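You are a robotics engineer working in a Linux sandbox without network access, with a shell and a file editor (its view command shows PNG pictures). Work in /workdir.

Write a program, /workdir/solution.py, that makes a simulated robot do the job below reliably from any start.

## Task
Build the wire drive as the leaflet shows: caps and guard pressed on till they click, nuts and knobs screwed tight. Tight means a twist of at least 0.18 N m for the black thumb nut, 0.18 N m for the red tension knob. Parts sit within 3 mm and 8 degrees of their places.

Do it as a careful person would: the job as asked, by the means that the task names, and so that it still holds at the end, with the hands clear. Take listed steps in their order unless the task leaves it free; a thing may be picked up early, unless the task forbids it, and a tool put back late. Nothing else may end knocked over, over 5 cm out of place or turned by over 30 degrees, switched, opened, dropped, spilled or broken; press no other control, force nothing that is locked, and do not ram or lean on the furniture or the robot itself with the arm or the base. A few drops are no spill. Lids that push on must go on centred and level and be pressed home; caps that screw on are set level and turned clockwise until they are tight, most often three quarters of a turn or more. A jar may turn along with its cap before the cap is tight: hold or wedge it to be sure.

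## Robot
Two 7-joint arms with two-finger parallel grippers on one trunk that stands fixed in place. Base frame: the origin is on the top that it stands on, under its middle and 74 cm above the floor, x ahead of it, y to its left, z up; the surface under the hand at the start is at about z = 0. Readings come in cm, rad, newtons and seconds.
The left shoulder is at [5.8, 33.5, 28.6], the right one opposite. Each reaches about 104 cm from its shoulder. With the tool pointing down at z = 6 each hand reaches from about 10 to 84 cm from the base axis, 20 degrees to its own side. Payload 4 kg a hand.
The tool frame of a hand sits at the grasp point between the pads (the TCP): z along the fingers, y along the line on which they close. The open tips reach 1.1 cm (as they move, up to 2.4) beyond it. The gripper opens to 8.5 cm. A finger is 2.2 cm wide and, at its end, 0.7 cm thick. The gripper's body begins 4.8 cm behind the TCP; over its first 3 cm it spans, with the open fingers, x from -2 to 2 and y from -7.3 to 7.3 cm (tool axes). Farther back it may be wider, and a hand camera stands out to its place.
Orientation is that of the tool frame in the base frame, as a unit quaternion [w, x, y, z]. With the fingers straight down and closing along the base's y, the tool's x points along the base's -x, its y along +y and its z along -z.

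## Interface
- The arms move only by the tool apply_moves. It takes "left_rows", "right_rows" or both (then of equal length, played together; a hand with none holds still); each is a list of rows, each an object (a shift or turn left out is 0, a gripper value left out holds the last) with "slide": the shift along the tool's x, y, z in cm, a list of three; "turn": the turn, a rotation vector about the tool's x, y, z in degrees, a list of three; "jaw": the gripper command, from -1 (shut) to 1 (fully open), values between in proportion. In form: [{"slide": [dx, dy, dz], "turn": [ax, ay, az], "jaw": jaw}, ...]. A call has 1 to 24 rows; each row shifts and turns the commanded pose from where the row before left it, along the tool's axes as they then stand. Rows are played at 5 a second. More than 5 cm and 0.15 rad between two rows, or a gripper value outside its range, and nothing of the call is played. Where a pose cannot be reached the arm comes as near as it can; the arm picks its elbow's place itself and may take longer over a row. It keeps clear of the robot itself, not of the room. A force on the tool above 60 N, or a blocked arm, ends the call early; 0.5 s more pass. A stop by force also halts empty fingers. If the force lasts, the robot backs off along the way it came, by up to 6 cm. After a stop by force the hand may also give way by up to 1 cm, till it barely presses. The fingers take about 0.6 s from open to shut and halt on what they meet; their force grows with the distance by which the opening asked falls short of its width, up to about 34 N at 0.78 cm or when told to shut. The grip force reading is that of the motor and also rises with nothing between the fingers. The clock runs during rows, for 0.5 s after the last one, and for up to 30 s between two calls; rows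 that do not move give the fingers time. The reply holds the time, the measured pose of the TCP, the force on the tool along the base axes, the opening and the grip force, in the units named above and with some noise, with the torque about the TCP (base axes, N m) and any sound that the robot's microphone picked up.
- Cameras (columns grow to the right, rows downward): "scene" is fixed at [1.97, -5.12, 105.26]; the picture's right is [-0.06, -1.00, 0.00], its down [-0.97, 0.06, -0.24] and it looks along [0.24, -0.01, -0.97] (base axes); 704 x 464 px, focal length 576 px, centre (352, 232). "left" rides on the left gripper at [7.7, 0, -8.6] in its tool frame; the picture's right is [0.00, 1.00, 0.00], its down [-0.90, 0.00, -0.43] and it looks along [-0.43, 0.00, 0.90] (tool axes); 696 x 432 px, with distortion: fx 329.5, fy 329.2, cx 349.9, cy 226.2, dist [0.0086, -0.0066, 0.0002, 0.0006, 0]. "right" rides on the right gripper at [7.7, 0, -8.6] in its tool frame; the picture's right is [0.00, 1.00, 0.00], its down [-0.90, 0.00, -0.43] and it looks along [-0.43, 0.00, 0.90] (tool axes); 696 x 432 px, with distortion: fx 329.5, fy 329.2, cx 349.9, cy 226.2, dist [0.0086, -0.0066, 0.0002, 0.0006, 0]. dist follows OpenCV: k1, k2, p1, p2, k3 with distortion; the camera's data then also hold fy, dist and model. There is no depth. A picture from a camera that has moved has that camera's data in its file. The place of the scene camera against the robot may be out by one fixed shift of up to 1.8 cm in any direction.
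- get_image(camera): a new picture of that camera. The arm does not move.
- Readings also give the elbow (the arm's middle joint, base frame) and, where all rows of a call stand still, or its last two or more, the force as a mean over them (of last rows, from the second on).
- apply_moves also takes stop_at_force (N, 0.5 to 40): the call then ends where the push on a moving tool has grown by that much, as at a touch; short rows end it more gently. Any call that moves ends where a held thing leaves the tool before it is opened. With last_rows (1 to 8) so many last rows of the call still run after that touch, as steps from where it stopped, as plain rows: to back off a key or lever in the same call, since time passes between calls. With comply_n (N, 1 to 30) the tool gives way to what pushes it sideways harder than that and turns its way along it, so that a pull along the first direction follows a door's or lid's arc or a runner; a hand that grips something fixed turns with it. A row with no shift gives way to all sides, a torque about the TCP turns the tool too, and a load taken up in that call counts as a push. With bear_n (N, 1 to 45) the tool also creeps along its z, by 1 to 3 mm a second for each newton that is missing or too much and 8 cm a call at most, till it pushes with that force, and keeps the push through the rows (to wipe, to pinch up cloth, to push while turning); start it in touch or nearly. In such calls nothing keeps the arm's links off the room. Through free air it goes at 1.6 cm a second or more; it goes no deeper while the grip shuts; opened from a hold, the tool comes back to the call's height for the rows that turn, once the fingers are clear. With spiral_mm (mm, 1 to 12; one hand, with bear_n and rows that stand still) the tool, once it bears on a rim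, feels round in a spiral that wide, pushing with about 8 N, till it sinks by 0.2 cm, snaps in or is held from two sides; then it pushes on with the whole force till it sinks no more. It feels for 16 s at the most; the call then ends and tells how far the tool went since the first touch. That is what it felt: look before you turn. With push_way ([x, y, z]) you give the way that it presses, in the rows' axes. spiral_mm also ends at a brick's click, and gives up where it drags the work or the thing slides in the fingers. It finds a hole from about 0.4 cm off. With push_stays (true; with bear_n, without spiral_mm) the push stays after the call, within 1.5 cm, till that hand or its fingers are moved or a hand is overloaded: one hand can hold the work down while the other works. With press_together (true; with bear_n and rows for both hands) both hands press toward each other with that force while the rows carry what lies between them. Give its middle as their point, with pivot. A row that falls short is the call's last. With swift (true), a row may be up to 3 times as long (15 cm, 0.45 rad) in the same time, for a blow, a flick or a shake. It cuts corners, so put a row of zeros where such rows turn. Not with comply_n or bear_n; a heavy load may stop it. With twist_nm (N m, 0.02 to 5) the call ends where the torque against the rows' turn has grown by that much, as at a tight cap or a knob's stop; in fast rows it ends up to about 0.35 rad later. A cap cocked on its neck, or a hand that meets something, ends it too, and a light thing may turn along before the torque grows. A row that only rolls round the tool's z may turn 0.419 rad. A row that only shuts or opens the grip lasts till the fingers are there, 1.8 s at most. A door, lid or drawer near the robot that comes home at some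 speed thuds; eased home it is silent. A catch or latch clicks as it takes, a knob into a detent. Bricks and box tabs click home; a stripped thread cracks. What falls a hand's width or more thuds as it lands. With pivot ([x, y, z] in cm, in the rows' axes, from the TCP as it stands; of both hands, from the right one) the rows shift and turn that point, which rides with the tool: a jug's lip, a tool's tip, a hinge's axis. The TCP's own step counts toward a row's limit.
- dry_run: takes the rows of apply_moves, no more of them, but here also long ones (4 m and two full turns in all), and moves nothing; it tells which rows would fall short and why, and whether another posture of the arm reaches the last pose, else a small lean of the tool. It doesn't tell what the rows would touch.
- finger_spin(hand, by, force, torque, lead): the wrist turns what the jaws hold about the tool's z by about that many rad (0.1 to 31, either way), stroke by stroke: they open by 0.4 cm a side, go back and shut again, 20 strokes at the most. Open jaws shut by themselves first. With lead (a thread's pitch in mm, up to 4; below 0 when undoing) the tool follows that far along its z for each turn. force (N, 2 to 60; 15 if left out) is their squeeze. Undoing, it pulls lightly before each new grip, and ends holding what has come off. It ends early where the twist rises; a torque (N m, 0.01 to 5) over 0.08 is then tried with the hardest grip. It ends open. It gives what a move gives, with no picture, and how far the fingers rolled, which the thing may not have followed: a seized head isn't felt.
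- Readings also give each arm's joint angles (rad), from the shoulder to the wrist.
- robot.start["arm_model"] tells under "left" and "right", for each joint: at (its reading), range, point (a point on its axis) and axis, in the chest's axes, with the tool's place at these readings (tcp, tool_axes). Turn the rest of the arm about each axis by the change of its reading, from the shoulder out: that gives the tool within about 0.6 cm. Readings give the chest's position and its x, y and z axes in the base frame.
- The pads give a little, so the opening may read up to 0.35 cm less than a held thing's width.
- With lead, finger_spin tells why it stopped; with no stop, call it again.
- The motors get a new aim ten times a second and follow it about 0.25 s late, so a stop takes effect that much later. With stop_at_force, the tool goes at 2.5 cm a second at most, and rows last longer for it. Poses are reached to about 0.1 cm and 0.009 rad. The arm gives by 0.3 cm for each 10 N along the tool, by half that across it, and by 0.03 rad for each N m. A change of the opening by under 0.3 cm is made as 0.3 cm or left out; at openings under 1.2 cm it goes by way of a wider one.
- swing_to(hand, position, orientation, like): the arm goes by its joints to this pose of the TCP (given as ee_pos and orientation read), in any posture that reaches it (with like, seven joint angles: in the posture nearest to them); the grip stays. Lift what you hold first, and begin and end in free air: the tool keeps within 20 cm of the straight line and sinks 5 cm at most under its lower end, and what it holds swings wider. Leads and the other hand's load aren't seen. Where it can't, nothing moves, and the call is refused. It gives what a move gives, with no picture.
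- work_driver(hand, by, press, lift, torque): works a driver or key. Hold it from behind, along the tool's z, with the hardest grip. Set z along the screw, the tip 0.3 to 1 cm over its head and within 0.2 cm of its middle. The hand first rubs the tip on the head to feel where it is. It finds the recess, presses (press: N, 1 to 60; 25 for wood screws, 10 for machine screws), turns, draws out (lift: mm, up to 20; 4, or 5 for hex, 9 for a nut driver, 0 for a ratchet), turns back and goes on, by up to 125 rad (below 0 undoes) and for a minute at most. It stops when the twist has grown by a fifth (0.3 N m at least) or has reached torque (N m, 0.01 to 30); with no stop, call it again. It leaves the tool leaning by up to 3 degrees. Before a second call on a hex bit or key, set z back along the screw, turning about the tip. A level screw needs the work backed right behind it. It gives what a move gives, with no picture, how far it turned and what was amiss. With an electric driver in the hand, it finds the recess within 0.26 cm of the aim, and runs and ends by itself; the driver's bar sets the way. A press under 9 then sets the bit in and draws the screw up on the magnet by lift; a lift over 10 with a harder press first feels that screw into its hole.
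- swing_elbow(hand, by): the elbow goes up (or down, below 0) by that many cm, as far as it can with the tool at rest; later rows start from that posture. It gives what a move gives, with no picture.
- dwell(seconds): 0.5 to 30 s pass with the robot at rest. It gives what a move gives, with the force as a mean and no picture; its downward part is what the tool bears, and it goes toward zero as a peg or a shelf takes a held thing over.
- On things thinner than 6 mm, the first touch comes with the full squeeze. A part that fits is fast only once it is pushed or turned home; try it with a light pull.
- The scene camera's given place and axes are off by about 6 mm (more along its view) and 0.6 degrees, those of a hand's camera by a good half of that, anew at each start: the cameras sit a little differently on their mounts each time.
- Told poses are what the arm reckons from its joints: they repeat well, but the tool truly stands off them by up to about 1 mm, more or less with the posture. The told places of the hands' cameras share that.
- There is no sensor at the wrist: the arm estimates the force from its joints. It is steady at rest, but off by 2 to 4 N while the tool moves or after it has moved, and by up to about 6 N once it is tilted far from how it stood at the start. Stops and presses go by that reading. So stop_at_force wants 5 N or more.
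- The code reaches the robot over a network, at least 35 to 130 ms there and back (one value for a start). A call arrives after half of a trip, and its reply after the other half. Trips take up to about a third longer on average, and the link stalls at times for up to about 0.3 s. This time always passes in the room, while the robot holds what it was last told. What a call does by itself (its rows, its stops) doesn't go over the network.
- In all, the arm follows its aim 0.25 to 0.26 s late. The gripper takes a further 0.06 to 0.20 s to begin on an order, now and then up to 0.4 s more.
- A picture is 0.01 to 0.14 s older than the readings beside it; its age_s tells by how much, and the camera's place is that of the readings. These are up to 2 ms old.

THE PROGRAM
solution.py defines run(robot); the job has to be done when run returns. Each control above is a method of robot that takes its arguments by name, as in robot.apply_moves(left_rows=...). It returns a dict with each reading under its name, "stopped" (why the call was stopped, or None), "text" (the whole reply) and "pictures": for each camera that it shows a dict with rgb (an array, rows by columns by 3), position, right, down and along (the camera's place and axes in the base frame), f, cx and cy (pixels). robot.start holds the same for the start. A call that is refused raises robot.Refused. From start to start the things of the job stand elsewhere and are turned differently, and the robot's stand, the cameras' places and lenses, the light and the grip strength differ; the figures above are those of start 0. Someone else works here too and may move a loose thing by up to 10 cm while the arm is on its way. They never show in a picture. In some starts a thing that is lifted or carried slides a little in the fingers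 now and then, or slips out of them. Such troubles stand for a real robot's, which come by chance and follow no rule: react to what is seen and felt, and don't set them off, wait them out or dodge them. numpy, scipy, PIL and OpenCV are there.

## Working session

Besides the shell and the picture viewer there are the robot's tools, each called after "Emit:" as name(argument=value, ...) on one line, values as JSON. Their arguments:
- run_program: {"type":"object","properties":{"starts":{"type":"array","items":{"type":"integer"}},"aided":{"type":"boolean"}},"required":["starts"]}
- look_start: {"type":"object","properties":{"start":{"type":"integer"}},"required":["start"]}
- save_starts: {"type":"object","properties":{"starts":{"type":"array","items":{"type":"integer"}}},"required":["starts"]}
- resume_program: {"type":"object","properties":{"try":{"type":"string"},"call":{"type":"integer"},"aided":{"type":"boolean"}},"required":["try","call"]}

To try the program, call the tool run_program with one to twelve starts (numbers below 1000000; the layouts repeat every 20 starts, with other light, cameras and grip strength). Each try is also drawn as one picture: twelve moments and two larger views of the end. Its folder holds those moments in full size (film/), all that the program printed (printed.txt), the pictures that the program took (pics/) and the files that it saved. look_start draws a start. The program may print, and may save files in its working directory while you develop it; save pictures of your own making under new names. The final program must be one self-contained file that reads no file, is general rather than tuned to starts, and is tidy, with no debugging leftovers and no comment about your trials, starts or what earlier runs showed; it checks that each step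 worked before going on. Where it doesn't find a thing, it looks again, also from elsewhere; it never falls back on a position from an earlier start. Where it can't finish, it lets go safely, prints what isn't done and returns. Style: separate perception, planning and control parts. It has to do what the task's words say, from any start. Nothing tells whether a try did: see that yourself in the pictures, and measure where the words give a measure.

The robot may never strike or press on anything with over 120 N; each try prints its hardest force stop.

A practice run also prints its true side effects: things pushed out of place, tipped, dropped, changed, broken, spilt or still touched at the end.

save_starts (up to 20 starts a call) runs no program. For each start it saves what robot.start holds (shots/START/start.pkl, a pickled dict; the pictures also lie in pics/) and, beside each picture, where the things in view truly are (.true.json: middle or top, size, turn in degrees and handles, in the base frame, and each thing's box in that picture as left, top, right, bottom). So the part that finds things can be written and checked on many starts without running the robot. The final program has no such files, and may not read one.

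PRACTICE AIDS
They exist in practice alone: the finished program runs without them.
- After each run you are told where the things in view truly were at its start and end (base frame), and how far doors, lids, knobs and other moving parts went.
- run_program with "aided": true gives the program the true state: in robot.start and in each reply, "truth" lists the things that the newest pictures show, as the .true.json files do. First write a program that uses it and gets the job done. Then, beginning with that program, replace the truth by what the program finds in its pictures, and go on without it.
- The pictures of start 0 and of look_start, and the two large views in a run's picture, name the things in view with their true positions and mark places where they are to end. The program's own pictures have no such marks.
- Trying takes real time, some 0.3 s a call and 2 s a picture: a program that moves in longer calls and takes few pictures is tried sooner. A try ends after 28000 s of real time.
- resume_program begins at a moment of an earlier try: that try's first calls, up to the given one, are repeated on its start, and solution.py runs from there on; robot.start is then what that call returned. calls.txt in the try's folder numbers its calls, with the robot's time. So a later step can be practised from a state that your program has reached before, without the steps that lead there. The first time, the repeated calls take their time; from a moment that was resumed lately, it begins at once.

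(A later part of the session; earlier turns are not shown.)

```bash
cd /workdir; cat src/70_build.py
```

```text
ATTEMPTS = 8            # for each part
HOVER = 4.1             # a part's height over the plate while the hand takes aim
UNSEEN_SLIDE = 0.45     # how far a part may have slid in the fingers since the last look
HEIGHT_DOUBT = 0.4      # how far off one view may put the height of a part on its seat
TIGHT = 0.2             # N m, a little over the twist that counts as tight
SCREWING_TORQUE = 0.3   # N m
# x, y toward the hand's own side, and heading and lean in degrees
SURVEY = [(26, 30, 0, 0), (50, 22, 0, 0), (44, 42, 0, 30), (44, 46, 0, 0)]
SECOND_SURVEY = [(32, 50, -80, 0), (52, 40, 30, 20), (50, 20, 70, 0), (30, 20, -30, 0),
                 (26, 52, 0, -15), (44, 46, 0, 0)]


class Builder:
    """Does the job step by step."""

    def __init__(self, robot):
        self.link = Link(robot)
        self.hands = [Hand(self.link, name) for name in ("left", "right")]
        self.arms = [hand.arm for hand in self.hands]
        self.hand = self.hands[0]
        self.bench = Bench(robot.start)
        self.grip = None
        self.tried = []

    def build(self):
        self.get_bearings()
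        for seat in SEATS:
            self.install(seat)

    # Getting about

    @property
    def parking(self):
        return tool_pose((44, 46 * self.hand.arm.side, 34), 0)

    def go(self, goal, opening=None, tries=2):
        """Goes to the goal over everything, if need be from a fresh posture."""
        hand = self.hand
        if hand.is_cramped(1.1):
            hand.stretch(self.parking)
        way = transit(self.bench, hand.arm, hand.aim, goal, opening or hand.opening, hand.load)
        try:
            hand.move(*way, opening=opening)
        except Shortfall:
            if tries == 1:
                raise
        if hand.is_cramped(1.8) and tries > 1:
            self.go(goal, opening, tries - 1)

    def park(self):
        if length((self.hand.aim - self.parking)[:3, 3]) > 1:
            self.go(self.parking)

    def use(self, arm):
        """Makes this arm the working one, once the other is out of its way."""
        if self.hand.arm is not arm:
            self.park()
            self.hand = next(hand for hand in self.hands if hand.arm is arm)

    def look(self):
        view = self.hand.look()
        self.bench.revise([view], self.hand.load)
        return view

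    # Finding things

    def survey(self, places):
        """Each hand's views of its half of the bench."""
        views = [[], []]
        for x, y, heading, lean in places:
            move_together(self.hands, [
                tool_pose((x, y * arm.side, 34), np.radians(heading) * arm.side, np.radians(lean))
                for arm in self.arms])
            for hand, own in zip(self.hands, views):
                own.append(hand.look())
        return views

    def circle(self, point, heights=(17, 26, 17), aside=5.7):
        """The working hand's views of a point from several sides, with its camera this far aside."""
        arm, views = self.hand.arm, []
        for k, height in enumerate(heights):
            roll = arm.side * np.radians(40) * (len(heights) - 1 - 2 * k)
            self.go(viewpoint(self.bench, arm, point, height, aside, roll), FULL_OPENING)
            views.append(self.hand.look())
        return views

    def get_bearings(self):
        """Finds the housing, corrects the cameras' mounts on it, and finds the parts."""
        views = [[], []]
        for places in (SURVEY, SECOND_SURVEY):
            views = [old + new for old, new in zip(views, self.survey(places))]
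            housing, agreed = locate_housing(views[0] + views[1])
            if agreed < 0.7:
                continue
            for hand, own in zip(self.hands, views):
                self.use(hand.arm)
                own += self.circle(housing[:3, 3])
            if calibration := calibrate(views, housing):
                break
            self.park()
        else:
            raise Trouble("the housing was not found")
        self.bench.housing, (self.hands[0].mount, self.hands[1].mount) = calibration
        self.bench.chart(views[0] + views[1])

    def inspect(self, kind, point, doubtful=None):
        """Looks at a place from all round for a part at any angle, forgetting a doubtful sighting."""
        self.use(arms_for(self.arms, point)[0])
        views = self.circle(point, [19] * 5, 9.5)
        self.bench.loose = [part for part in self.bench.loose if part is not doubtful]
        self.bench.rummage(kind, views, point)
        self.bench.revise(views)

    def rescan(self, places):
        self.park()
        views = sum(self.survey(places), [])
        self.bench.revise(views)
        return views

    def search(self, kind):
        """Looks ever harder, on the bench and on the housing, until no part of a kind is missing."""
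        bench, last_place, views = self.bench, self.hand.last_place, []
        for places in (SURVEY, SECOND_SURVEY):
            if kind in bench.missing():
                views += self.rescan(places)
        if kind in bench.missing():
            for point in [carry(bench.housing, (0, 2, 0)), *bench.odd_spots(kind.paint, views), last_place]:
                if kind in bench.missing():
                    self.inspect(kind, point)
        if kind in bench.missing():
            bench.loose = [part for part in bench.loose if part.sure]
            self.rescan(SURVEY)
        if not bench.parts(kind):
            raise Trouble("the part was not found")

    # Handling a part

    def approach(self, part, grip):
        """Looks at a part from close by; returns the grip as corrected, or None if it is void."""
        self.use(grip.arm)
        self.go(lookout(grip.tool), grip.opening)
        view = self.look()
        if part not in self.bench.loose:
            return None
        others = self.bench.bodies(without=part)
        seen = examine(part, view, others)
        if seen.score < 0.45 or (part.disputed and not seen.rests_like(part)):
            self.inspect(part.kind, part.middle, part)
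            raise Trouble("the part does not show clearly")
        self.bench.loose.remove(part)
        self.bench.loose.append(replace(seen, score=1.0))
        tool = seen.pose @ inverse(grip.part) @ grip.tool
        if not seen.is_near(part) or gap(tool, grip.opening, others) < min(
                gap(grip.tool, grip.opening, others) - 0.1, 2 * LEAST_GAP):
            return None
        return replace(grip, tool=tool, part=seen.pose)

    def pick(self, kind, grip):
        hand = self.hand
        hand.last_place = grip.part[:3, 3]
        self.bench.loose = [part for part in self.bench.loose if part.pose is not grip.part]
        touched = hand.creep(grip.tool, 8, 0.5)
        if not hand.is_at(grip.tool):
            hand.aim, hand.fell_short = hand.pose, not touched
            raise Trouble("the fingers did not get down to the part")
        hand.shut()
        leeway = 0.25 if grip.target is None else 0.45
        if abs(hand.opening + 0.1 - grip.width) > leeway:
            hand.let_go(grip.opening - hand.opening)
            raise Trouble("the fingers did not close on the part")
        held = inverse(hand.pose) @ grip.part
        held[1, 3] = (inverse(grip.tool) @ grip.part)[1, 3]
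        hand.load = Sighting(kind, held)

    def check_load(self, view):
        """Corrects the pose of the part in the fingers; tells whether it showed as expected."""
        seen = refine_held(self.hand.load, view, self.hand.pose)
        if seen.score > 0.4:
            self.hand.load = seen
        return seen.score > 0.4

    def put_down(self, target):
        """Carries the part in the fingers to a place on the bench and sets it down."""
        hand, kind = self.hand, self.hand.load.kind
        self.go(raised(target @ inverse(hand.load.pose), 5))
        self.check_load(self.look())
        place = target @ inverse(hand.load.pose)
        others = [part.body for part in self.bench.loose]
        if gap(place, hand.opening + 2, others) < 0.3:
            raise Trouble("the spot for the part is no longer free")
        hand.move(raised(place, 2))
        hand.creep(raised(place, -min(0.3, bench_gap(place, hand.opening) - 0.05)), 5, 0.2)
        released = hand.pose @ hand.load.pose
        hand.let_go(1.5)
        self.bench.loose.append(Sighting(kind, kind.settled(released)))
        hand.move(lookout(hand.aim))

    def fetch(self, seat):
        """Takes a part for the seat, after standing it up or moving it into the open if need be."""
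        searched = False
        for _ in range(10):
            if seat.kind in self.bench.missing() and not (searched and self.bench.parts(seat.kind)):
                searched = True
                self.search(seat.kind)
            option = next_grip(self.bench, self.arms, seat, self.tried)
            if not option:
                self.tried = []
                part = min(self.bench.parts(seat.kind), key=lambda part: part.score)
                self.inspect(part.kind, part.middle, part)
                raise Trouble("there is no way to take the part")
            part, grip = option
            self.tried.append(grip)
            self.grip = self.approach(part, grip)
            if self.grip:
                self.pick(part.kind, self.grip)
            if self.grip and self.grip.target is not None:
                self.put_down(self.grip.target)
                continue
            self.tried.pop()
            if self.grip:
                return
        raise Trouble("the part could not be taken")

    # Working on the housing

    def sight_housing(self, view, other):
        """Corrects the housing's pose by a view in which this other body hides some of it."""
        bench = self.bench
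        near, wide = (find_housing(view, bench.housing, bench.fitted, [other], limit)
                      for limit in (0.2, 1.2))
        housing, agreed = wide if wide[1] > near[1] + 0.08 else near
        if agreed > 0.52:
            bench.housing = housing
            return
        housing, agreed = locate_housing(self.circle(bench.housing[:3, 3], (26, 30, 26)), bench.fitted)
        if agreed > 0.55:
            bench.housing = upright(*housing[:2, 3], PLATE_HEIGHT, yaw_of(housing))
        raise Trouble("the housing was not where it had been")

    def depth_left(self, seat):
        """How much lower the fingers can bring the part."""
        tool = inverse(self.bench.housing) @ self.hand.pose
        if seat.drops:
            return tool[2, 3] - tip_reach(self.hand.opening) - seat.tips - seat.lowest
        return (tool @ self.hand.load.pose)[2, 3] - seat.lowest

    def lower(self, seat):
        """Lowers the part, feeling for its hole where it is blocked; tells whether it got down.

        A nut or knob stands hardly higher on its stud's end than on its thread,
        so its hole is always felt for.
        """
        hand, screwed = self.hand, seat.kind.fastening == "screw"
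        slack = 0.2 if seat.drops else min(UNSEEN_SLIDE, (seat.entry - seat.lowest) / 2)
        aim = hand.aim
        for _ in range(4):
            start = self.depth_left(seat)
            hand.creep(raised(hand.aim, -start - (0 if seat.drops else 0.35)), 6, 0.2)
            blocked = self.depth_left(seat) > max(slack, start - 0.55)
            caught = (blocked or screwed) and hand.feel_for_hole()
            if length((hand.pose - aim)[:2, 3]) > 0.6:
                return False
            if caught and not seat.drops:
                slack = UNSEEN_SLIDE
            if self.depth_left(seat) < slack and (caught or not screwed):
                return True
            if not caught and seat.lowest + self.depth_left(seat) > seat.entry - 0.2:
                hand.creep(raised(aim, hand.aim[2, 3] + 0.3 - aim[2, 3]), 12)
        return False

    def insert(self, seat):
        """Brings the part in the fingers down onto its pin or into its socket."""
        hand, bench = self.hand, self.bench
        turn = turn_on_seat(seat, bench.housing, hand.arm, hand.load)

        def tool_at(z):
            return seat.pose_on(bench.housing, z) @ turn @ inverse(hand.load.pose)

        self.go(tool_at(HOVER))
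        view = hand.look()
        if not self.check_load(view):
            raise Trouble("the part is not in the fingers as it was taken")
        self.sight_housing(view, (seat.kind.shape, hand.pose @ hand.load.pose))
        hand.move(tool_at(seat.entry + 0.35))
        if not self.lower(seat):
            if hand.creep(raised(hand.aim, HOVER - seat.lowest - self.depth_left(seat)), 12):
                hand.let_go(0.5)
            raise Trouble("the part does not go onto its seat")

    def step_back(self):
        self.hand.move(raised(self.hand.aim, 5))

    def press(self, seat):
        """Presses a cap or the guard with the shut fingers until it clicks."""
        hand, clicks = self.hand, self.link.clicks
        top = seat.pose_on(self.bench.housing, seat.z + seat.kind.height)[:3, 3]
        tool = pose(top + UP * tip_reach(0), hand.aim[:3, :3])
        hand.shut()
        for force in (22, 30, 38):
            hand.move(raised(tool, 0.9))
            hand.creep(raised(tool, -0.06 * force), force, 0.15)
            if self.link.clicks > clicks:
                hand.move(raised(tool, 5), opening=4.0)
                return
        raise Trouble("the part did not click")

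    def screw(self):
        start = self.hand.pose
        for _ in range(6):
            twist = self.hand.spin(SCREWING_TORQUE)
            if length((self.hand.pose - start)[:2, 3]) > 0.55:
                raise Trouble("the part has left its thread")
            if twist >= TIGHT:
                return
        raise Trouble("the part does not get tight")

    def sight_seat(self, seat):
        """The seat's part as the working hand sees it, and its height over the plate."""
        view = self.hand.look()
        self.sight_housing(view, seat.body_on(self.bench.housing))
        seen = find_on_seat(seat, view, self.bench.housing, self.bench.fitted_bodies())
        return seen, (inverse(self.bench.housing) @ seen.pose)[2, 3]

    def confirm(self, seat, z):
        """Checks that the part sits level on its seat at about this height."""
        seen, height = self.sight_seat(seat)
        if seen.score < 0.5 or height > z + HEIGHT_DOUBT or tilt_of(seen.pose) > 0.1:
            raise Trouble("the part is not on its seat as it should be")

    def fasten(self, seat):
        if seat.kind.fastening == "screw":
            self.screw()
        elif self.hand.load:
            self.hand.let_go(0.5)
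        self.step_back()
        if seat.kind.fastening == "click":
            self.confirm(seat, seat.lowest)
            self.press(seat)
        self.confirm(seat, seat.z)

    # Putting things right

    def put_back(self):
        self.put_down(spare_place(self.bench, self.arms, self.hand.load.kind, self.grip))

    def return_to_seat(self, seat):
        """Tells whether the part is on its seat, and if so brings the hand back to fasten it."""
        tool = tool_on_seat(seat, self.bench.housing, self.hand.arm)
        self.go(raised(tool, 5), seat.kind.holds[0].width + 0.8)
        seen, height = self.sight_seat(seat)
        if seen.score < 0.57:
            return False
        if height > (seat.z if seat.kind.fastening == "loose" else seat.lowest) + HEIGHT_DOUBT:
            self.bench.loose.append(replace(seen, sure=True))
            return False
        if seat.kind.fastening == "screw":
            tool = tool_on_seat(seat, self.bench.housing, self.hand.arm)
            self.hand.creep(raised(tool, min(height - seat.lowest, 0)))
        return True

    def recover(self, seat):
        """Empties the hand and finds out where the seat's part is; tells whether it is on its seat."""
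        hand = self.hand
        if hand.load:
            self.put_back()
            return False
        if hand.pose[2, 3] < 16:
            hand.move(lookout(hand.aim))
        if seat.kind in self.bench.missing():
            self.bench.revise(self.circle(hand.last_place, (22, 26, 22)))
        return seat.kind in self.bench.missing() and self.return_to_seat(seat)

    def install(self, seat):
        """Fits the seat's part, starting again after any trouble."""
        self.tried = []
        for attempt in range(ATTEMPTS):
            try:
                if not (attempt and self.recover(seat)):
                    self.fetch(seat)
                    self.insert(seat)
                self.fasten(seat)
                self.bench.fitted.append(seat)
                return
            except Trouble as trouble:
                print(f"{seat.kind.name}: {trouble}")
        raise Trouble(f"the {seat.kind.name} could not be fitted")

    def withdraw(self):
        """Sets down whatever is in the fingers and takes the hands clear."""
        try:
            if self.hand.load:
                self.put_back()
            self.park()
        except Trouble as trouble:
            print(f"withdrawing: {trouble}")


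def run(robot):
    builder = Builder(robot)
    try:
        builder.build()
    except Exception as trouble:
        left = [seat.kind.name for seat in SEATS if seat not in builder.bench.fitted]
        print(f"Not finished, because {trouble}. Still to fit: {', '.join(left)}.")
    else:
        print("The wire drive is built.")
    builder.withdraw()
```

```bash
cd /workdir; cat src/00_head.py src/10_geometry.py src/20_product.py src/25_gripper.py
```

```text
"""Builds the four-roll wire drive with two arms.

Lengths are in cm and angles in rad. A pose is a 4 x 4 matrix. The file has
five parts: geometry, product (what the leaflet shows), perception, planning
and control.
"""
import re
from collections import Counter
from dataclasses import dataclass, replace
from functools import cached_property, lru_cache
from itertools import product

import cv2
import numpy as np
from scipy.spatial.transform import Rotation


# ----------------------------------------------------------------------------
# Geometry
# ----------------------------------------------------------------------------

UP = np.array([0.0, 0.0, 1.0])


def rotation(vector):
    return cv2.Rodrigues(np.asarray(vector, float).reshape(3))[0]


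def rotation_vector(matrix):
    return Rotation.from_matrix(matrix).as_rotvec()


def pose(position=(0, 0, 0), axes=None):
    result = np.eye(4)
    result[:3, 3] = position
    if axes is not None:
        result[:3, :3] = axes
    return result


def upright(x, y, z=0.0, yaw=0.0):
    return pose((x, y, z), rotation((0, 0, yaw)))


def inverse(T):
    return pose(-T[:3, :3].T @ T[:3, 3], T[:3, :3].T)


def carry(T, points):
    return np.asarray(points, float) @ T[:3, :3].T + T[:3, 3]


def raised(T, height):
    return pose(UP * height) @ T


def nudged(T, step):
    """The pose after a shift and a turn, both given in its own axes."""
    return T @ pose(step[:3], rotation(step[3:]))


def between(start, goal, share):
    turn = rotation_vector(start[:3, :3].T @ goal[:3, :3])
    return pose(start[:3, 3] + share * (goal - start)[:3, 3], start[:3, :3] @ rotation(share * turn))


def yaw_of(T):
    return np.arctan2(T[1, 0], T[0, 0])


def tilt_of(T):
    return np.arccos(np.clip(T[2, 2], -1, 1))


def wrapped(angle, period=2 * np.pi):
    return (angle + period / 2) % period - period / 2


def length(vector):
    return float(np.linalg.norm(vector))


def unit(vectors):
    return vectors / (np.linalg.norm(vectors, axis=-1, keepdims=True) + 1e-12)


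def evenly(low, high, spacing):
    return np.linspace(low, high, int(np.ceil((high - low) / spacing)) + 1)


def line_samples(a, b, spacing):
    """Points along a line, clear of its ends, with its direction."""
    a, b = np.asarray(a, float), np.asarray(b, float)
    count = max(1, int(length(b - a) / spacing))
    share = (np.arange(count) + 1.0) / (count + 1)
    return a + share[:, None] * (b - a), np.tile(unit(b - a), (count, 1))


def circle_samples(radius, z, x, y, spacing):
    count = max(12, int(2 * np.pi * radius / spacing))
    angle = 2 * np.pi * (np.arange(count) + 0.5) / count
    c, s = np.cos(angle), np.sin(angle)
    return (np.stack([x + radius * c, y + radius * s, 0 * c + z], 1),
            np.stack([-s, c, 0 * c], 1))


def slab_span(start, way, low, high):
    way = np.where(np.abs(way) < 1e-9, 1e-9, way)
    a, b = (low - start) / way, (high - start) / way
    return np.minimum(a, b), np.maximum(a, b)


@dataclass
class Ring:
    """A round patch on a level face; if it is sharp, its edge stands out."""
    radius: float
    z: float
    x: float = 0.0
    y: float = 0.0
    paint: str = ""
    sharp: bool = True

    def hull(self):
        return circle_samples(self.radius, self.z, self.x, self.y, 0.4)[0]

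    def edges(self, eye, spacing):
        return [circle_samples(self.radius, self.z, self.x, self.y, spacing)] if self.sharp else []


@dataclass
class Outline:
    """A polygon that shows on a level face; shade is +1 if light, -1 if dark."""
    corners: list
    z: float
    shade: int = 0

    def edges(self, eye, spacing):
        points = [(x, y, self.z) for x, y in self.corners]
        return [line_samples(a, b, spacing)
                for a, b in zip(points, points[1:] + points[:1])]


@dataclass
class Cylinder:
    """An upright cylinder; shows names those of its edges that stand out."""
    radius: float
    low: float
    high: float
    x: float = 0.0
    y: float = 0.0
    shows: str = "top sides foot"
    paint: str = ""

    def hull(self):
        return np.concatenate([circle_samples(self.radius, z, self.x, self.y, 0.4)[0]
                               for z in (self.low, self.high)])

    def edges(self, eye, spacing):
        found = [circle_samples(self.radius, z, self.x, self.y, spacing)
                 for name, z in (("top", self.high), ("foot", self.low))
                 if name in self.shows]
        dx, dy = eye[0] - self.x, eye[1] - self.y
        if "sides" in self.shows and np.hypot(dx, dy) > 2 * self.radius:
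            half = np.arccos(self.radius / np.hypot(dx, dy))
            for angle in np.arctan2(dy, dx) + np.array([half, -half]):
                x = self.x + self.radius * np.cos(angle)
                y = self.y + self.radius * np.sin(angle)
                found.append(line_samples((x, y, self.low), (x, y, self.high), spacing))
        return found

    def bounds(self, margin=0.0):
        return Box(self.radius, self.radius, self.low, self.high, self.x, self.y).bounds(margin)

    def surface(self, spacing):
        rings = [(self.radius, z) for z in evenly(self.low, self.high, spacing)]
        rings += [(radius, z) for radius in evenly(0, self.radius, spacing)[:-1]
                  for z in (self.low, self.high)]
        return np.concatenate([circle_samples(*ring, self.x, self.y, spacing)[0] for ring in rings])

    def hides(self, points, eye, margin):
        way = eye - points
        start = points[:, :2] - (self.x, self.y)
        a = (way[:, :2] ** 2).sum(1) + 1e-9
        b = (start * way[:, :2]).sum(1)
        root = b * b - a * ((start ** 2).sum(1) - (self.radius + margin) ** 2)
        half = np.sqrt(np.maximum(root, 0))
        near, far = slab_span(points[:, 2], way[:, 2], self.low - margin, self.high + margin)
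        near, far = np.maximum(near, (-b - half) / a), np.minimum(far, (half - b) / a)
        return (root > 0) & (np.minimum(far, 1) > np.maximum(near, 0))

    def distance(self, points):
        radial = np.hypot(points[:, 0] - self.x, points[:, 1] - self.y) - self.radius
        axial = np.maximum(self.low - points[:, 2], points[:, 2] - self.high)
        return np.where((radial > 0) & (axial > 0), np.hypot(radial, axial), np.maximum(radial, axial))


@dataclass
class Box:
    half_x: float
    half_y: float
    low: float
    high: float
    x: float = 0.0
    y: float = 0.0
    shows: str = "top sides foot"
    paint: str = ""

    def hull(self):
        return np.array([(x, y, z) for z in (self.low, self.high)
                         for x, y in rectangle(self.half_x, self.half_y, self.x, self.y)])

    def edges(self, eye, spacing):
        corners = rectangle(self.half_x, self.half_y, self.x, self.y)
        found = []
        for name, z in (("top", self.high), ("foot", self.low)):
            if name in self.shows:
                found += Outline(corners, z).edges(eye, spacing)
        if "sides" in self.shows:
            found += [line_samples((x, y, self.low), (x, y, self.high), spacing)
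                      for x, y in corners]
        return found

    def bounds(self, margin=0.0):
        return (np.array([self.x - self.half_x, self.y - self.half_y, self.low]) - margin,
                np.array([self.x + self.half_x, self.y + self.half_y, self.high]) + margin)

    def surface(self, spacing):
        low, high = self.bounds()
        grid = np.stack(np.meshgrid(*map(evenly, low, high, [spacing] * 3)), -1).reshape(-1, 3)
        return grid[self.distance(grid) > -1e-6]

    def hides(self, points, eye, margin):
        near, far = slab_span(points, eye - points, *self.bounds(margin))
        return far.min(1, initial=1) > near.max(1, initial=0)

    def distance(self, points):
        low, high = self.bounds()
        outside = np.maximum(low - points, points - high)
        return np.where(outside.max(1) > 0,
                        np.linalg.norm(np.maximum(outside, 0), axis=1), outside.max(1))


def rectangle(half_x, half_y, x=0.0, y=0.0):
    return [(x - half_x, y - half_y), (x + half_x, y - half_y),
            (x + half_x, y + half_y), (x - half_x, y + half_y)]


def displaced(piece, x, y, z):
    heights = {name: getattr(piece, name) + z for name in ("z", "low", "high") if hasattr(piece, name)}
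    return replace(piece, x=piece.x + x, y=piece.y + y, **heights)


def solids(shape):
    return [piece for piece in shape if isinstance(piece, (Cylinder, Box))]


def hidden(points, eye, bodies, margin):
    """Which points the bodies, pairs of shape and pose, hide from the eye."""
    result = np.zeros(len(points), bool)
    for shape, T in bodies:
        back = inverse(T)
        local, local_eye = carry(back, points), carry(back, eye)
        for piece in solids(shape):
            result |= piece.hides(local, local_eye, margin)
    return result


def distance_to(points, bodies):
    """Each point's distance from the nearest of the bodies."""
    result = np.full(len(points), 99.0)
    for shape, T in bodies:
        local = carry(inverse(T), points)
        for piece in solids(shape):
            result = np.minimum(result, piece.distance(local))
    return result


# ----------------------------------------------------------------------------
# Product: the housing and the parts, as the leaflet shows them
# ----------------------------------------------------------------------------
# The housing's frame lies in the middle of its top plate, x along the arrow
# and y toward the motor. A part's frame lies in the middle of its underside.

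PLATE_HEIGHT = 4.4
WIRE_Y, AXLE_Y, ARM_Y, SHAFT_Y = 1.275, -0.6, 3.155, -2.03
SOCKET_X, AXLE_X, PIVOT_X, STUD_X = 7.5, 3.6, 0.9, 6.3

PLATE = Outline(rectangle(9.3, 5.4), 0)
SOCKETS = [Outline(rectangle(0.84, 0.84, k * SOCKET_X, WIRE_Y), 0, -1) for k in (-1, 0, 1)]
ARROW = Outline([(-2.266, -4.85), (0.987, -4.85), (0.987, -5.284), (2.46, -4.714),
                 (0.987, -4.144), (0.987, -4.578), (-2.266, -4.578)], 0, 1)
PINS = [Cylinder(0.5, 0, 1.85, 0, SHAFT_Y, "sides")] + [
    pin for k in (-1, 1) for pin in (
        Cylinder(0.5, 0, 2.3, k * AXLE_X, AXLE_Y, "sides"),
        Cylinder(0.3, 2.3, 3.3, k * AXLE_X, AXLE_Y, "sides"),
        Cylinder(0.3, 0, 1.95, k * PIVOT_X, ARM_Y, "sides"),
        Cylinder(0.3, 0, 2.05, k * STUD_X, ARM_Y, "sides"))]
MOTOR = [Box(2.03 * np.cos(a), 4.95, -2.07 - 2.03 * np.sin(b), -2.07 + 2.03 * np.sin(b), 0, 10.35, "")
         for a, b in np.radians([(0, 22), (22, 45), (45, 68), (68, 90)])]
CASE = [Box(9.3, 5.4, -PLATE_HEIGHT, 0, shows="")] + MOTOR
HOUSING = [PLATE, ARROW] + SOCKETS + PINS + CASE

# The leaflet leans on a wedge. Its frame lies in the middle of its lower edge, x up its face.
LEAFLET_LEAN = np.radians(60)
LEAFLET = [Outline(rectangle(14.85, 21, 14.85), 0)] + [
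    Box(4.95, 21, -0.58 * (34.65 - x), 0, x, shows="") for x in (4.95, 14.85, 24.75)]


@dataclass
class Hold:
    """A stretch of a part that the jaws can take; across is the way its faces look, if flat."""
    width: float
    start: tuple
    end: tuple
    across: tuple = ()


def sideways(width, low, high, across=()):
    return Hold(width, (0, 0, low), (0, 0, high), across)


def endways(height, radius):
    return Hold(height, (-radius, 0, height / 2), (radius, 0, height / 2), (0, 0, 1))


@dataclass(eq=False)
class Kind:
    """A kind of part.

    It is fitted by the first of its holds, and looks the same after a turn by
    period (0 if round). falls lists the other ways in which it can rest, as the
    angle of its axis from the vertical and the side that is down, in degrees.
    """
    name: str
    shape: list
    paint: str
    holds: list
    period: float = 0.0
    falls: tuple = ()
    fastening: str = "loose"

    @cached_property
    def solids(self):
        return [(piece, piece.hull()) for piece in solids(self.shape)]

    @cached_property
    def rings(self):
        return [(piece, piece.hull()) for piece in self.shape
                if isinstance(piece, Ring) and piece.paint]

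    @cached_property
    def hull(self):
        return np.concatenate([points for _, points in self.solids])

    @cached_property
    def core(self):
        """Points well inside the part, toward the top of each of its solids."""
        return np.concatenate([0.6 * points + 0.4 * points[points[:, 2] == piece.high].mean(0)
                               for piece, points in self.solids])

    @cached_property
    def height(self):
        return self.hull[:, 2].max()

    @cached_property
    def middle(self):
        return UP * self.height / 2

    @cached_property
    def steadiness(self):
        """The tilt from which the part still falls back onto its underside."""
        return np.arctan2(self.shape[0].bounds()[1][:2].min(), self.height / 2)

    def settled(self, T):
        """Roughly how the part comes to rest when it is let go on the bench at this pose."""
        tilt = tilt_of(T)
        rest = min([0] + [np.radians(fall) for fall, _ in self.falls if tilt > self.steadiness],
                   key=lambda rest: abs(rest - tilt) + (rest == 0))
        axes = rotation(unit(np.cross(T[:3, 2], UP)) * (tilt - rest)) @ T[:3, :3]
        return self.resting(*carry(T, self.middle)[:2], axes)

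    def resting(self, x, y, axes):
        """The pose with these axes, on the bench, with the middle over x and y."""
        offset = axes @ self.middle
        return pose((x - offset[0], y - offset[1], -(self.hull @ axes[2]).min()), axes)


def guide(colour):
    shape = [Box(0.8, 0.8, 0, 2.7, shows="sides foot", paint=colour),
             Box(0.8, 0.8, 2.7, 4.0, shows="top sides", paint=colour)]
    shape += [Box(0.35, 0.2, 2.58, 2.98, x, 0, "", "brass") for x in (-1.15, 1.15)]
    return Kind(f"{colour} wire guide", shape, colour,
                [sideways(1.6, 1.5, 4.0, (0, 1, 0)), sideways(1.6, 3.05, 4.0, (1, 0, 0)),
                 sideways(1.6, 0, 2.5, (1, 0, 0)), endways(4.0, 0.8)],
                np.pi, ((90, 90), (76, 0), (180, 0)))


def disc(name, paint, radius, shape):
    """A gear or roll, which is the same on both faces."""
    shape = shape + [replace(ring, z=0) for ring in shape[1:]]
    return Kind(name, shape, paint, [sideways(2 * radius, 0, 1.15), endways(1.15, radius)],
                falls=((90, 0),))


def gear(size, radius):
    return disc(f"{size} gear", "brass", radius,
                [Cylinder(radius, 0, 1.12, shows="top sides", paint="brass"),
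                 Ring(1.03, 1.16), Ring(0.54, 1.16, paint="hole")])


def cap(name, paint, radius, rim, top_radius, top):
    shape = [Cylinder(radius, 0, rim, paint=paint),
             Cylinder(top_radius, rim, top, shows="top", paint=paint),
             Ring(0.52, 0, paint="shaded"), Ring(0.52, top, paint="lit", sharp=False)]
    return Kind(name, shape, paint, [sideways(2 * radius, 0, rim), endways(top, top_radius)],
                falls=((90, 0), (180, 0)), fastening="click")


BLUE_GUIDE, WHITE_GUIDE, GREEN_GUIDE = guide("blue"), guide("white"), guide("green")
SMALL_GEAR, LARGE_GEAR = gear("small", 1.6), gear("large", 2.2)
PRESSURE_ARM = Kind(
    "pressure arm",
    [Box(3.5, 0.9, 0, 1.15, paint="steel"), Cylinder(0.5, 1.15, 3.05, shows="sides", paint="steel"),
     Ring(0.35, 1.15, -2.7, 0, "hole"), Ring(0.35, 1.15, 2.7, 0, "hole")],
    "steel",
    [sideways(1.0, 1.3, 3.0)]
    + [Hold(width, (k * 3.5, 0, 0.57), (k * 1.5, 0, 0.57), across)
       for k in (-1, 1) for width, across in ((1.8, (0, 1, 0)), (1.15, (0, 0, 1)))],
    np.pi, ((90, 90), (115, 90)))
FEED_ROLL = disc(
    "grooved feed roll", "black", 1.85,
    [Cylinder(1.85, 0, 1.15, paint="black"), Ring(0.55, 1.15, paint="hole")])
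PRESSURE_ROLL = disc(
    "pressure roll", "seal", 1.85,
    [Cylinder(1.83, 0, 1.12, shows="top sides", paint="steel"), Ring(1.39, 1.12, paint="seal"),
     Ring(0.86, 1.12, paint="steel"), Ring(0.56, 1.12, paint="hole")])
GUARD = cap("gear guard", "yellow", 1.5, 1.07, 1.2, 1.38)
AXLE_CAP = cap("axle cap", "orange", 0.85, 1.03, 0.7, 1.2)
THUMB_NUT = Kind(
    "black thumb nut",
    [Cylinder(0.75, 0, 1.58, paint="brass"), Cylinder(1.26, 1.58, 3.0, paint="black"),
     Ring(0.4, 3.0, paint="brass")],
    "black", [sideways(2.5, 1.58, 3.0), endways(3.0, 0.75)],
    falls=((72, 0), (180, 0)), fastening="screw")
KNOB = Kind(
    "red tension knob",
    [Cylinder(0.7, 0, 1.16, paint="brass"), Cylinder(0.7, 1.16, 2.79, shows="sides", paint="red"),
     Cylinder(1.27, 2.79, 4.18, paint="red"), Ring(0.4, 4.18, paint="brass")],
    "red", [sideways(2.5, 2.79, 4.18), endways(4.18, 0.7)],
    falls=((79, 0), (180, 0)), fastening="screw")


@dataclass(eq=False)
class Seat:
    """A part's place on the housing, and how the fingers get there between its neighbours.

    Heights are those of the part's underside over the plate: z when it is home,
    entry where it first meets its pin or socket, and lowest where the fingers
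    bring it before it sinks, is pressed or is screwed the rest of the way. The
    jaws close along the angle closing from the arrow, in degrees, with the
    fingertips the height tips above the underside.
    """
    kind: Kind
    x: float
    y: float
    z: float
    entry: float
    lowest: float
    closing: float
    tips: float

    @property
    def drops(self):
        """Whether the part is let go before it rests on anything."""
        return self.kind in (FEED_ROLL, PRESSURE_ROLL, GUARD)

    def pose_on(self, housing, z=None):
        return housing @ upright(self.x, self.y, self.z if z is None else z)

    def body_on(self, housing):
        return self.kind.shape, self.pose_on(housing)


def pair(kind, x, y, z, entry, lowest, closing, tips):
    return [Seat(kind, k * x, y, z, entry, lowest, k * closing, tips) for k in (-1, 1)]


SEATS = (
    [Seat(kind, k * SOCKET_X, WIRE_Y, -0.8, 0, -0.8, 90, 3.0)
     for k, kind in ((-1, BLUE_GUIDE), (0, WHITE_GUIDE), (1, GREEN_GUIDE))]
    + [Seat(SMALL_GEAR, 0, SHAFT_Y, 0, 1.9, 0, 0, 0.4)]
    + pair(LARGE_GEAR, AXLE_X, AXLE_Y, 0, 3.3, 0, 90, 0.4)
    + pair(PRESSURE_ARM, AXLE_X, ARM_Y, 0, 2.05, 0, 90, 1.5)
    + pair(FEED_ROLL, AXLE_X, AXLE_Y, 1.16, 3.3, 1.9, 40, 0.55)
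    + pair(PRESSURE_ROLL, AXLE_X, ARM_Y, 1.15, 3.1, 1.95, 20, 0.55)
    + [Seat(GUARD, 0, SHAFT_Y, 1.24, 1.9, 1.67, 0, 0.7)]
    + pair(AXLE_CAP, AXLE_X, ARM_Y, 2.46, 3.1, 2.59, 0, 0.3)
    + pair(THUMB_NUT, AXLE_X, AXLE_Y, 2.38, 3.3, 3.02, 0, 1.8)
    + pair(KNOB, STUD_X, ARM_Y, 1.18, 2.05, 1.77, -80, 3.0))

FULL_OPENING = 8.53


def tip_reach(opening):
    """How far the fingertips stand beyond the TCP at this opening."""
    return np.sqrt(5.67 ** 2 - (opening / 2 - 0.55) ** 2) - 3.22


def outer_link(opening):
    """The slanted bar that drives a finger, as steps: their two ends in z and how far out they go."""
    crank = 0.59 - np.arcsin((opening / 2 - 0.55) / 5.67)
    y = 3.85 + 3.18 * np.cos(crank), opening / 2 + 3.45
    z = -8.35 + 3.18 * np.sin(crank), tip_reach(opening) - 5.0
    levels = np.linspace(z[0] - 0.8, z[1] + 0.6, 6)
    return [(low, high, np.interp([low, high], z, y).max()) for low, high in zip(levels, levels[1:])]


@lru_cache(maxsize=None)
def gripper_shape(opening):
    """The fingers with their links, the palm and the wrist in the tool's frame."""
    tip, half = tip_reach(opening), opening / 2
    shape = [Box(2.0, 4.3, -9.0, -4.8), Cylinder(4.0, -15, -9.0), Cylinder(5.0, -35, -15)]
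    for k in (-1, 1):
        shape += [Box(1.1, 0.33, tip - 3.75, tip, 0, k * (half + 0.33)),
                  Box(0.75, 0.16, tip - 3.75, tip - 0.4, 0, k * (half + 0.82)),
                  Box(0.75, 0.16, tip - 3.75, tip - 0.9, 0, k * (half + 1.14)),
                  Box(1.4, 1.0, tip - 5.7, tip - 3.7, 0, k * (half + 1.0)),
                  Box(1.4, 0.6, tip - 5.7, tip - 4.2, 0, k * (half + 2.6)),
                  Box(1.95, 0.7 + half / 8, -6.0, tip - 4.5, 0, k * (0.7 + half * 7 / 8))]
        shape += [Box(0.7, 1.0, low, high, 0, k * (out - 1.0)) for low, high, out in outer_link(opening)]
    return shape


HAND_FITTINGS = [Box(2.8, 2.2, -12.5, -7.8, 7.8, 0), Box(1.3, 1.9, -13.3, -8.2, -4.3, 0)]
CAMERA_EYE = (7.7, 0, -8.6)


def robot_feet(start):
    """The columns on which the arms stand and the pole between them, as bodies."""
    chest = np.array(start["chest position"])
    columns = [chest + model["point"][0] for model in
               (start["arm_model"]["left"], start["arm_model"]["right"])]
    pole = [Cylinder(4.7, 0, 8), Box(9, 2.7, 8, 10.5, -1.8), Cylinder(2.0, 10, 110)]
    return ([([Cylinder(4.7, 0, 34)], upright(x, y)) for x, y, _ in columns]
            + [(pole, upright(*chest[:2]))])
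```

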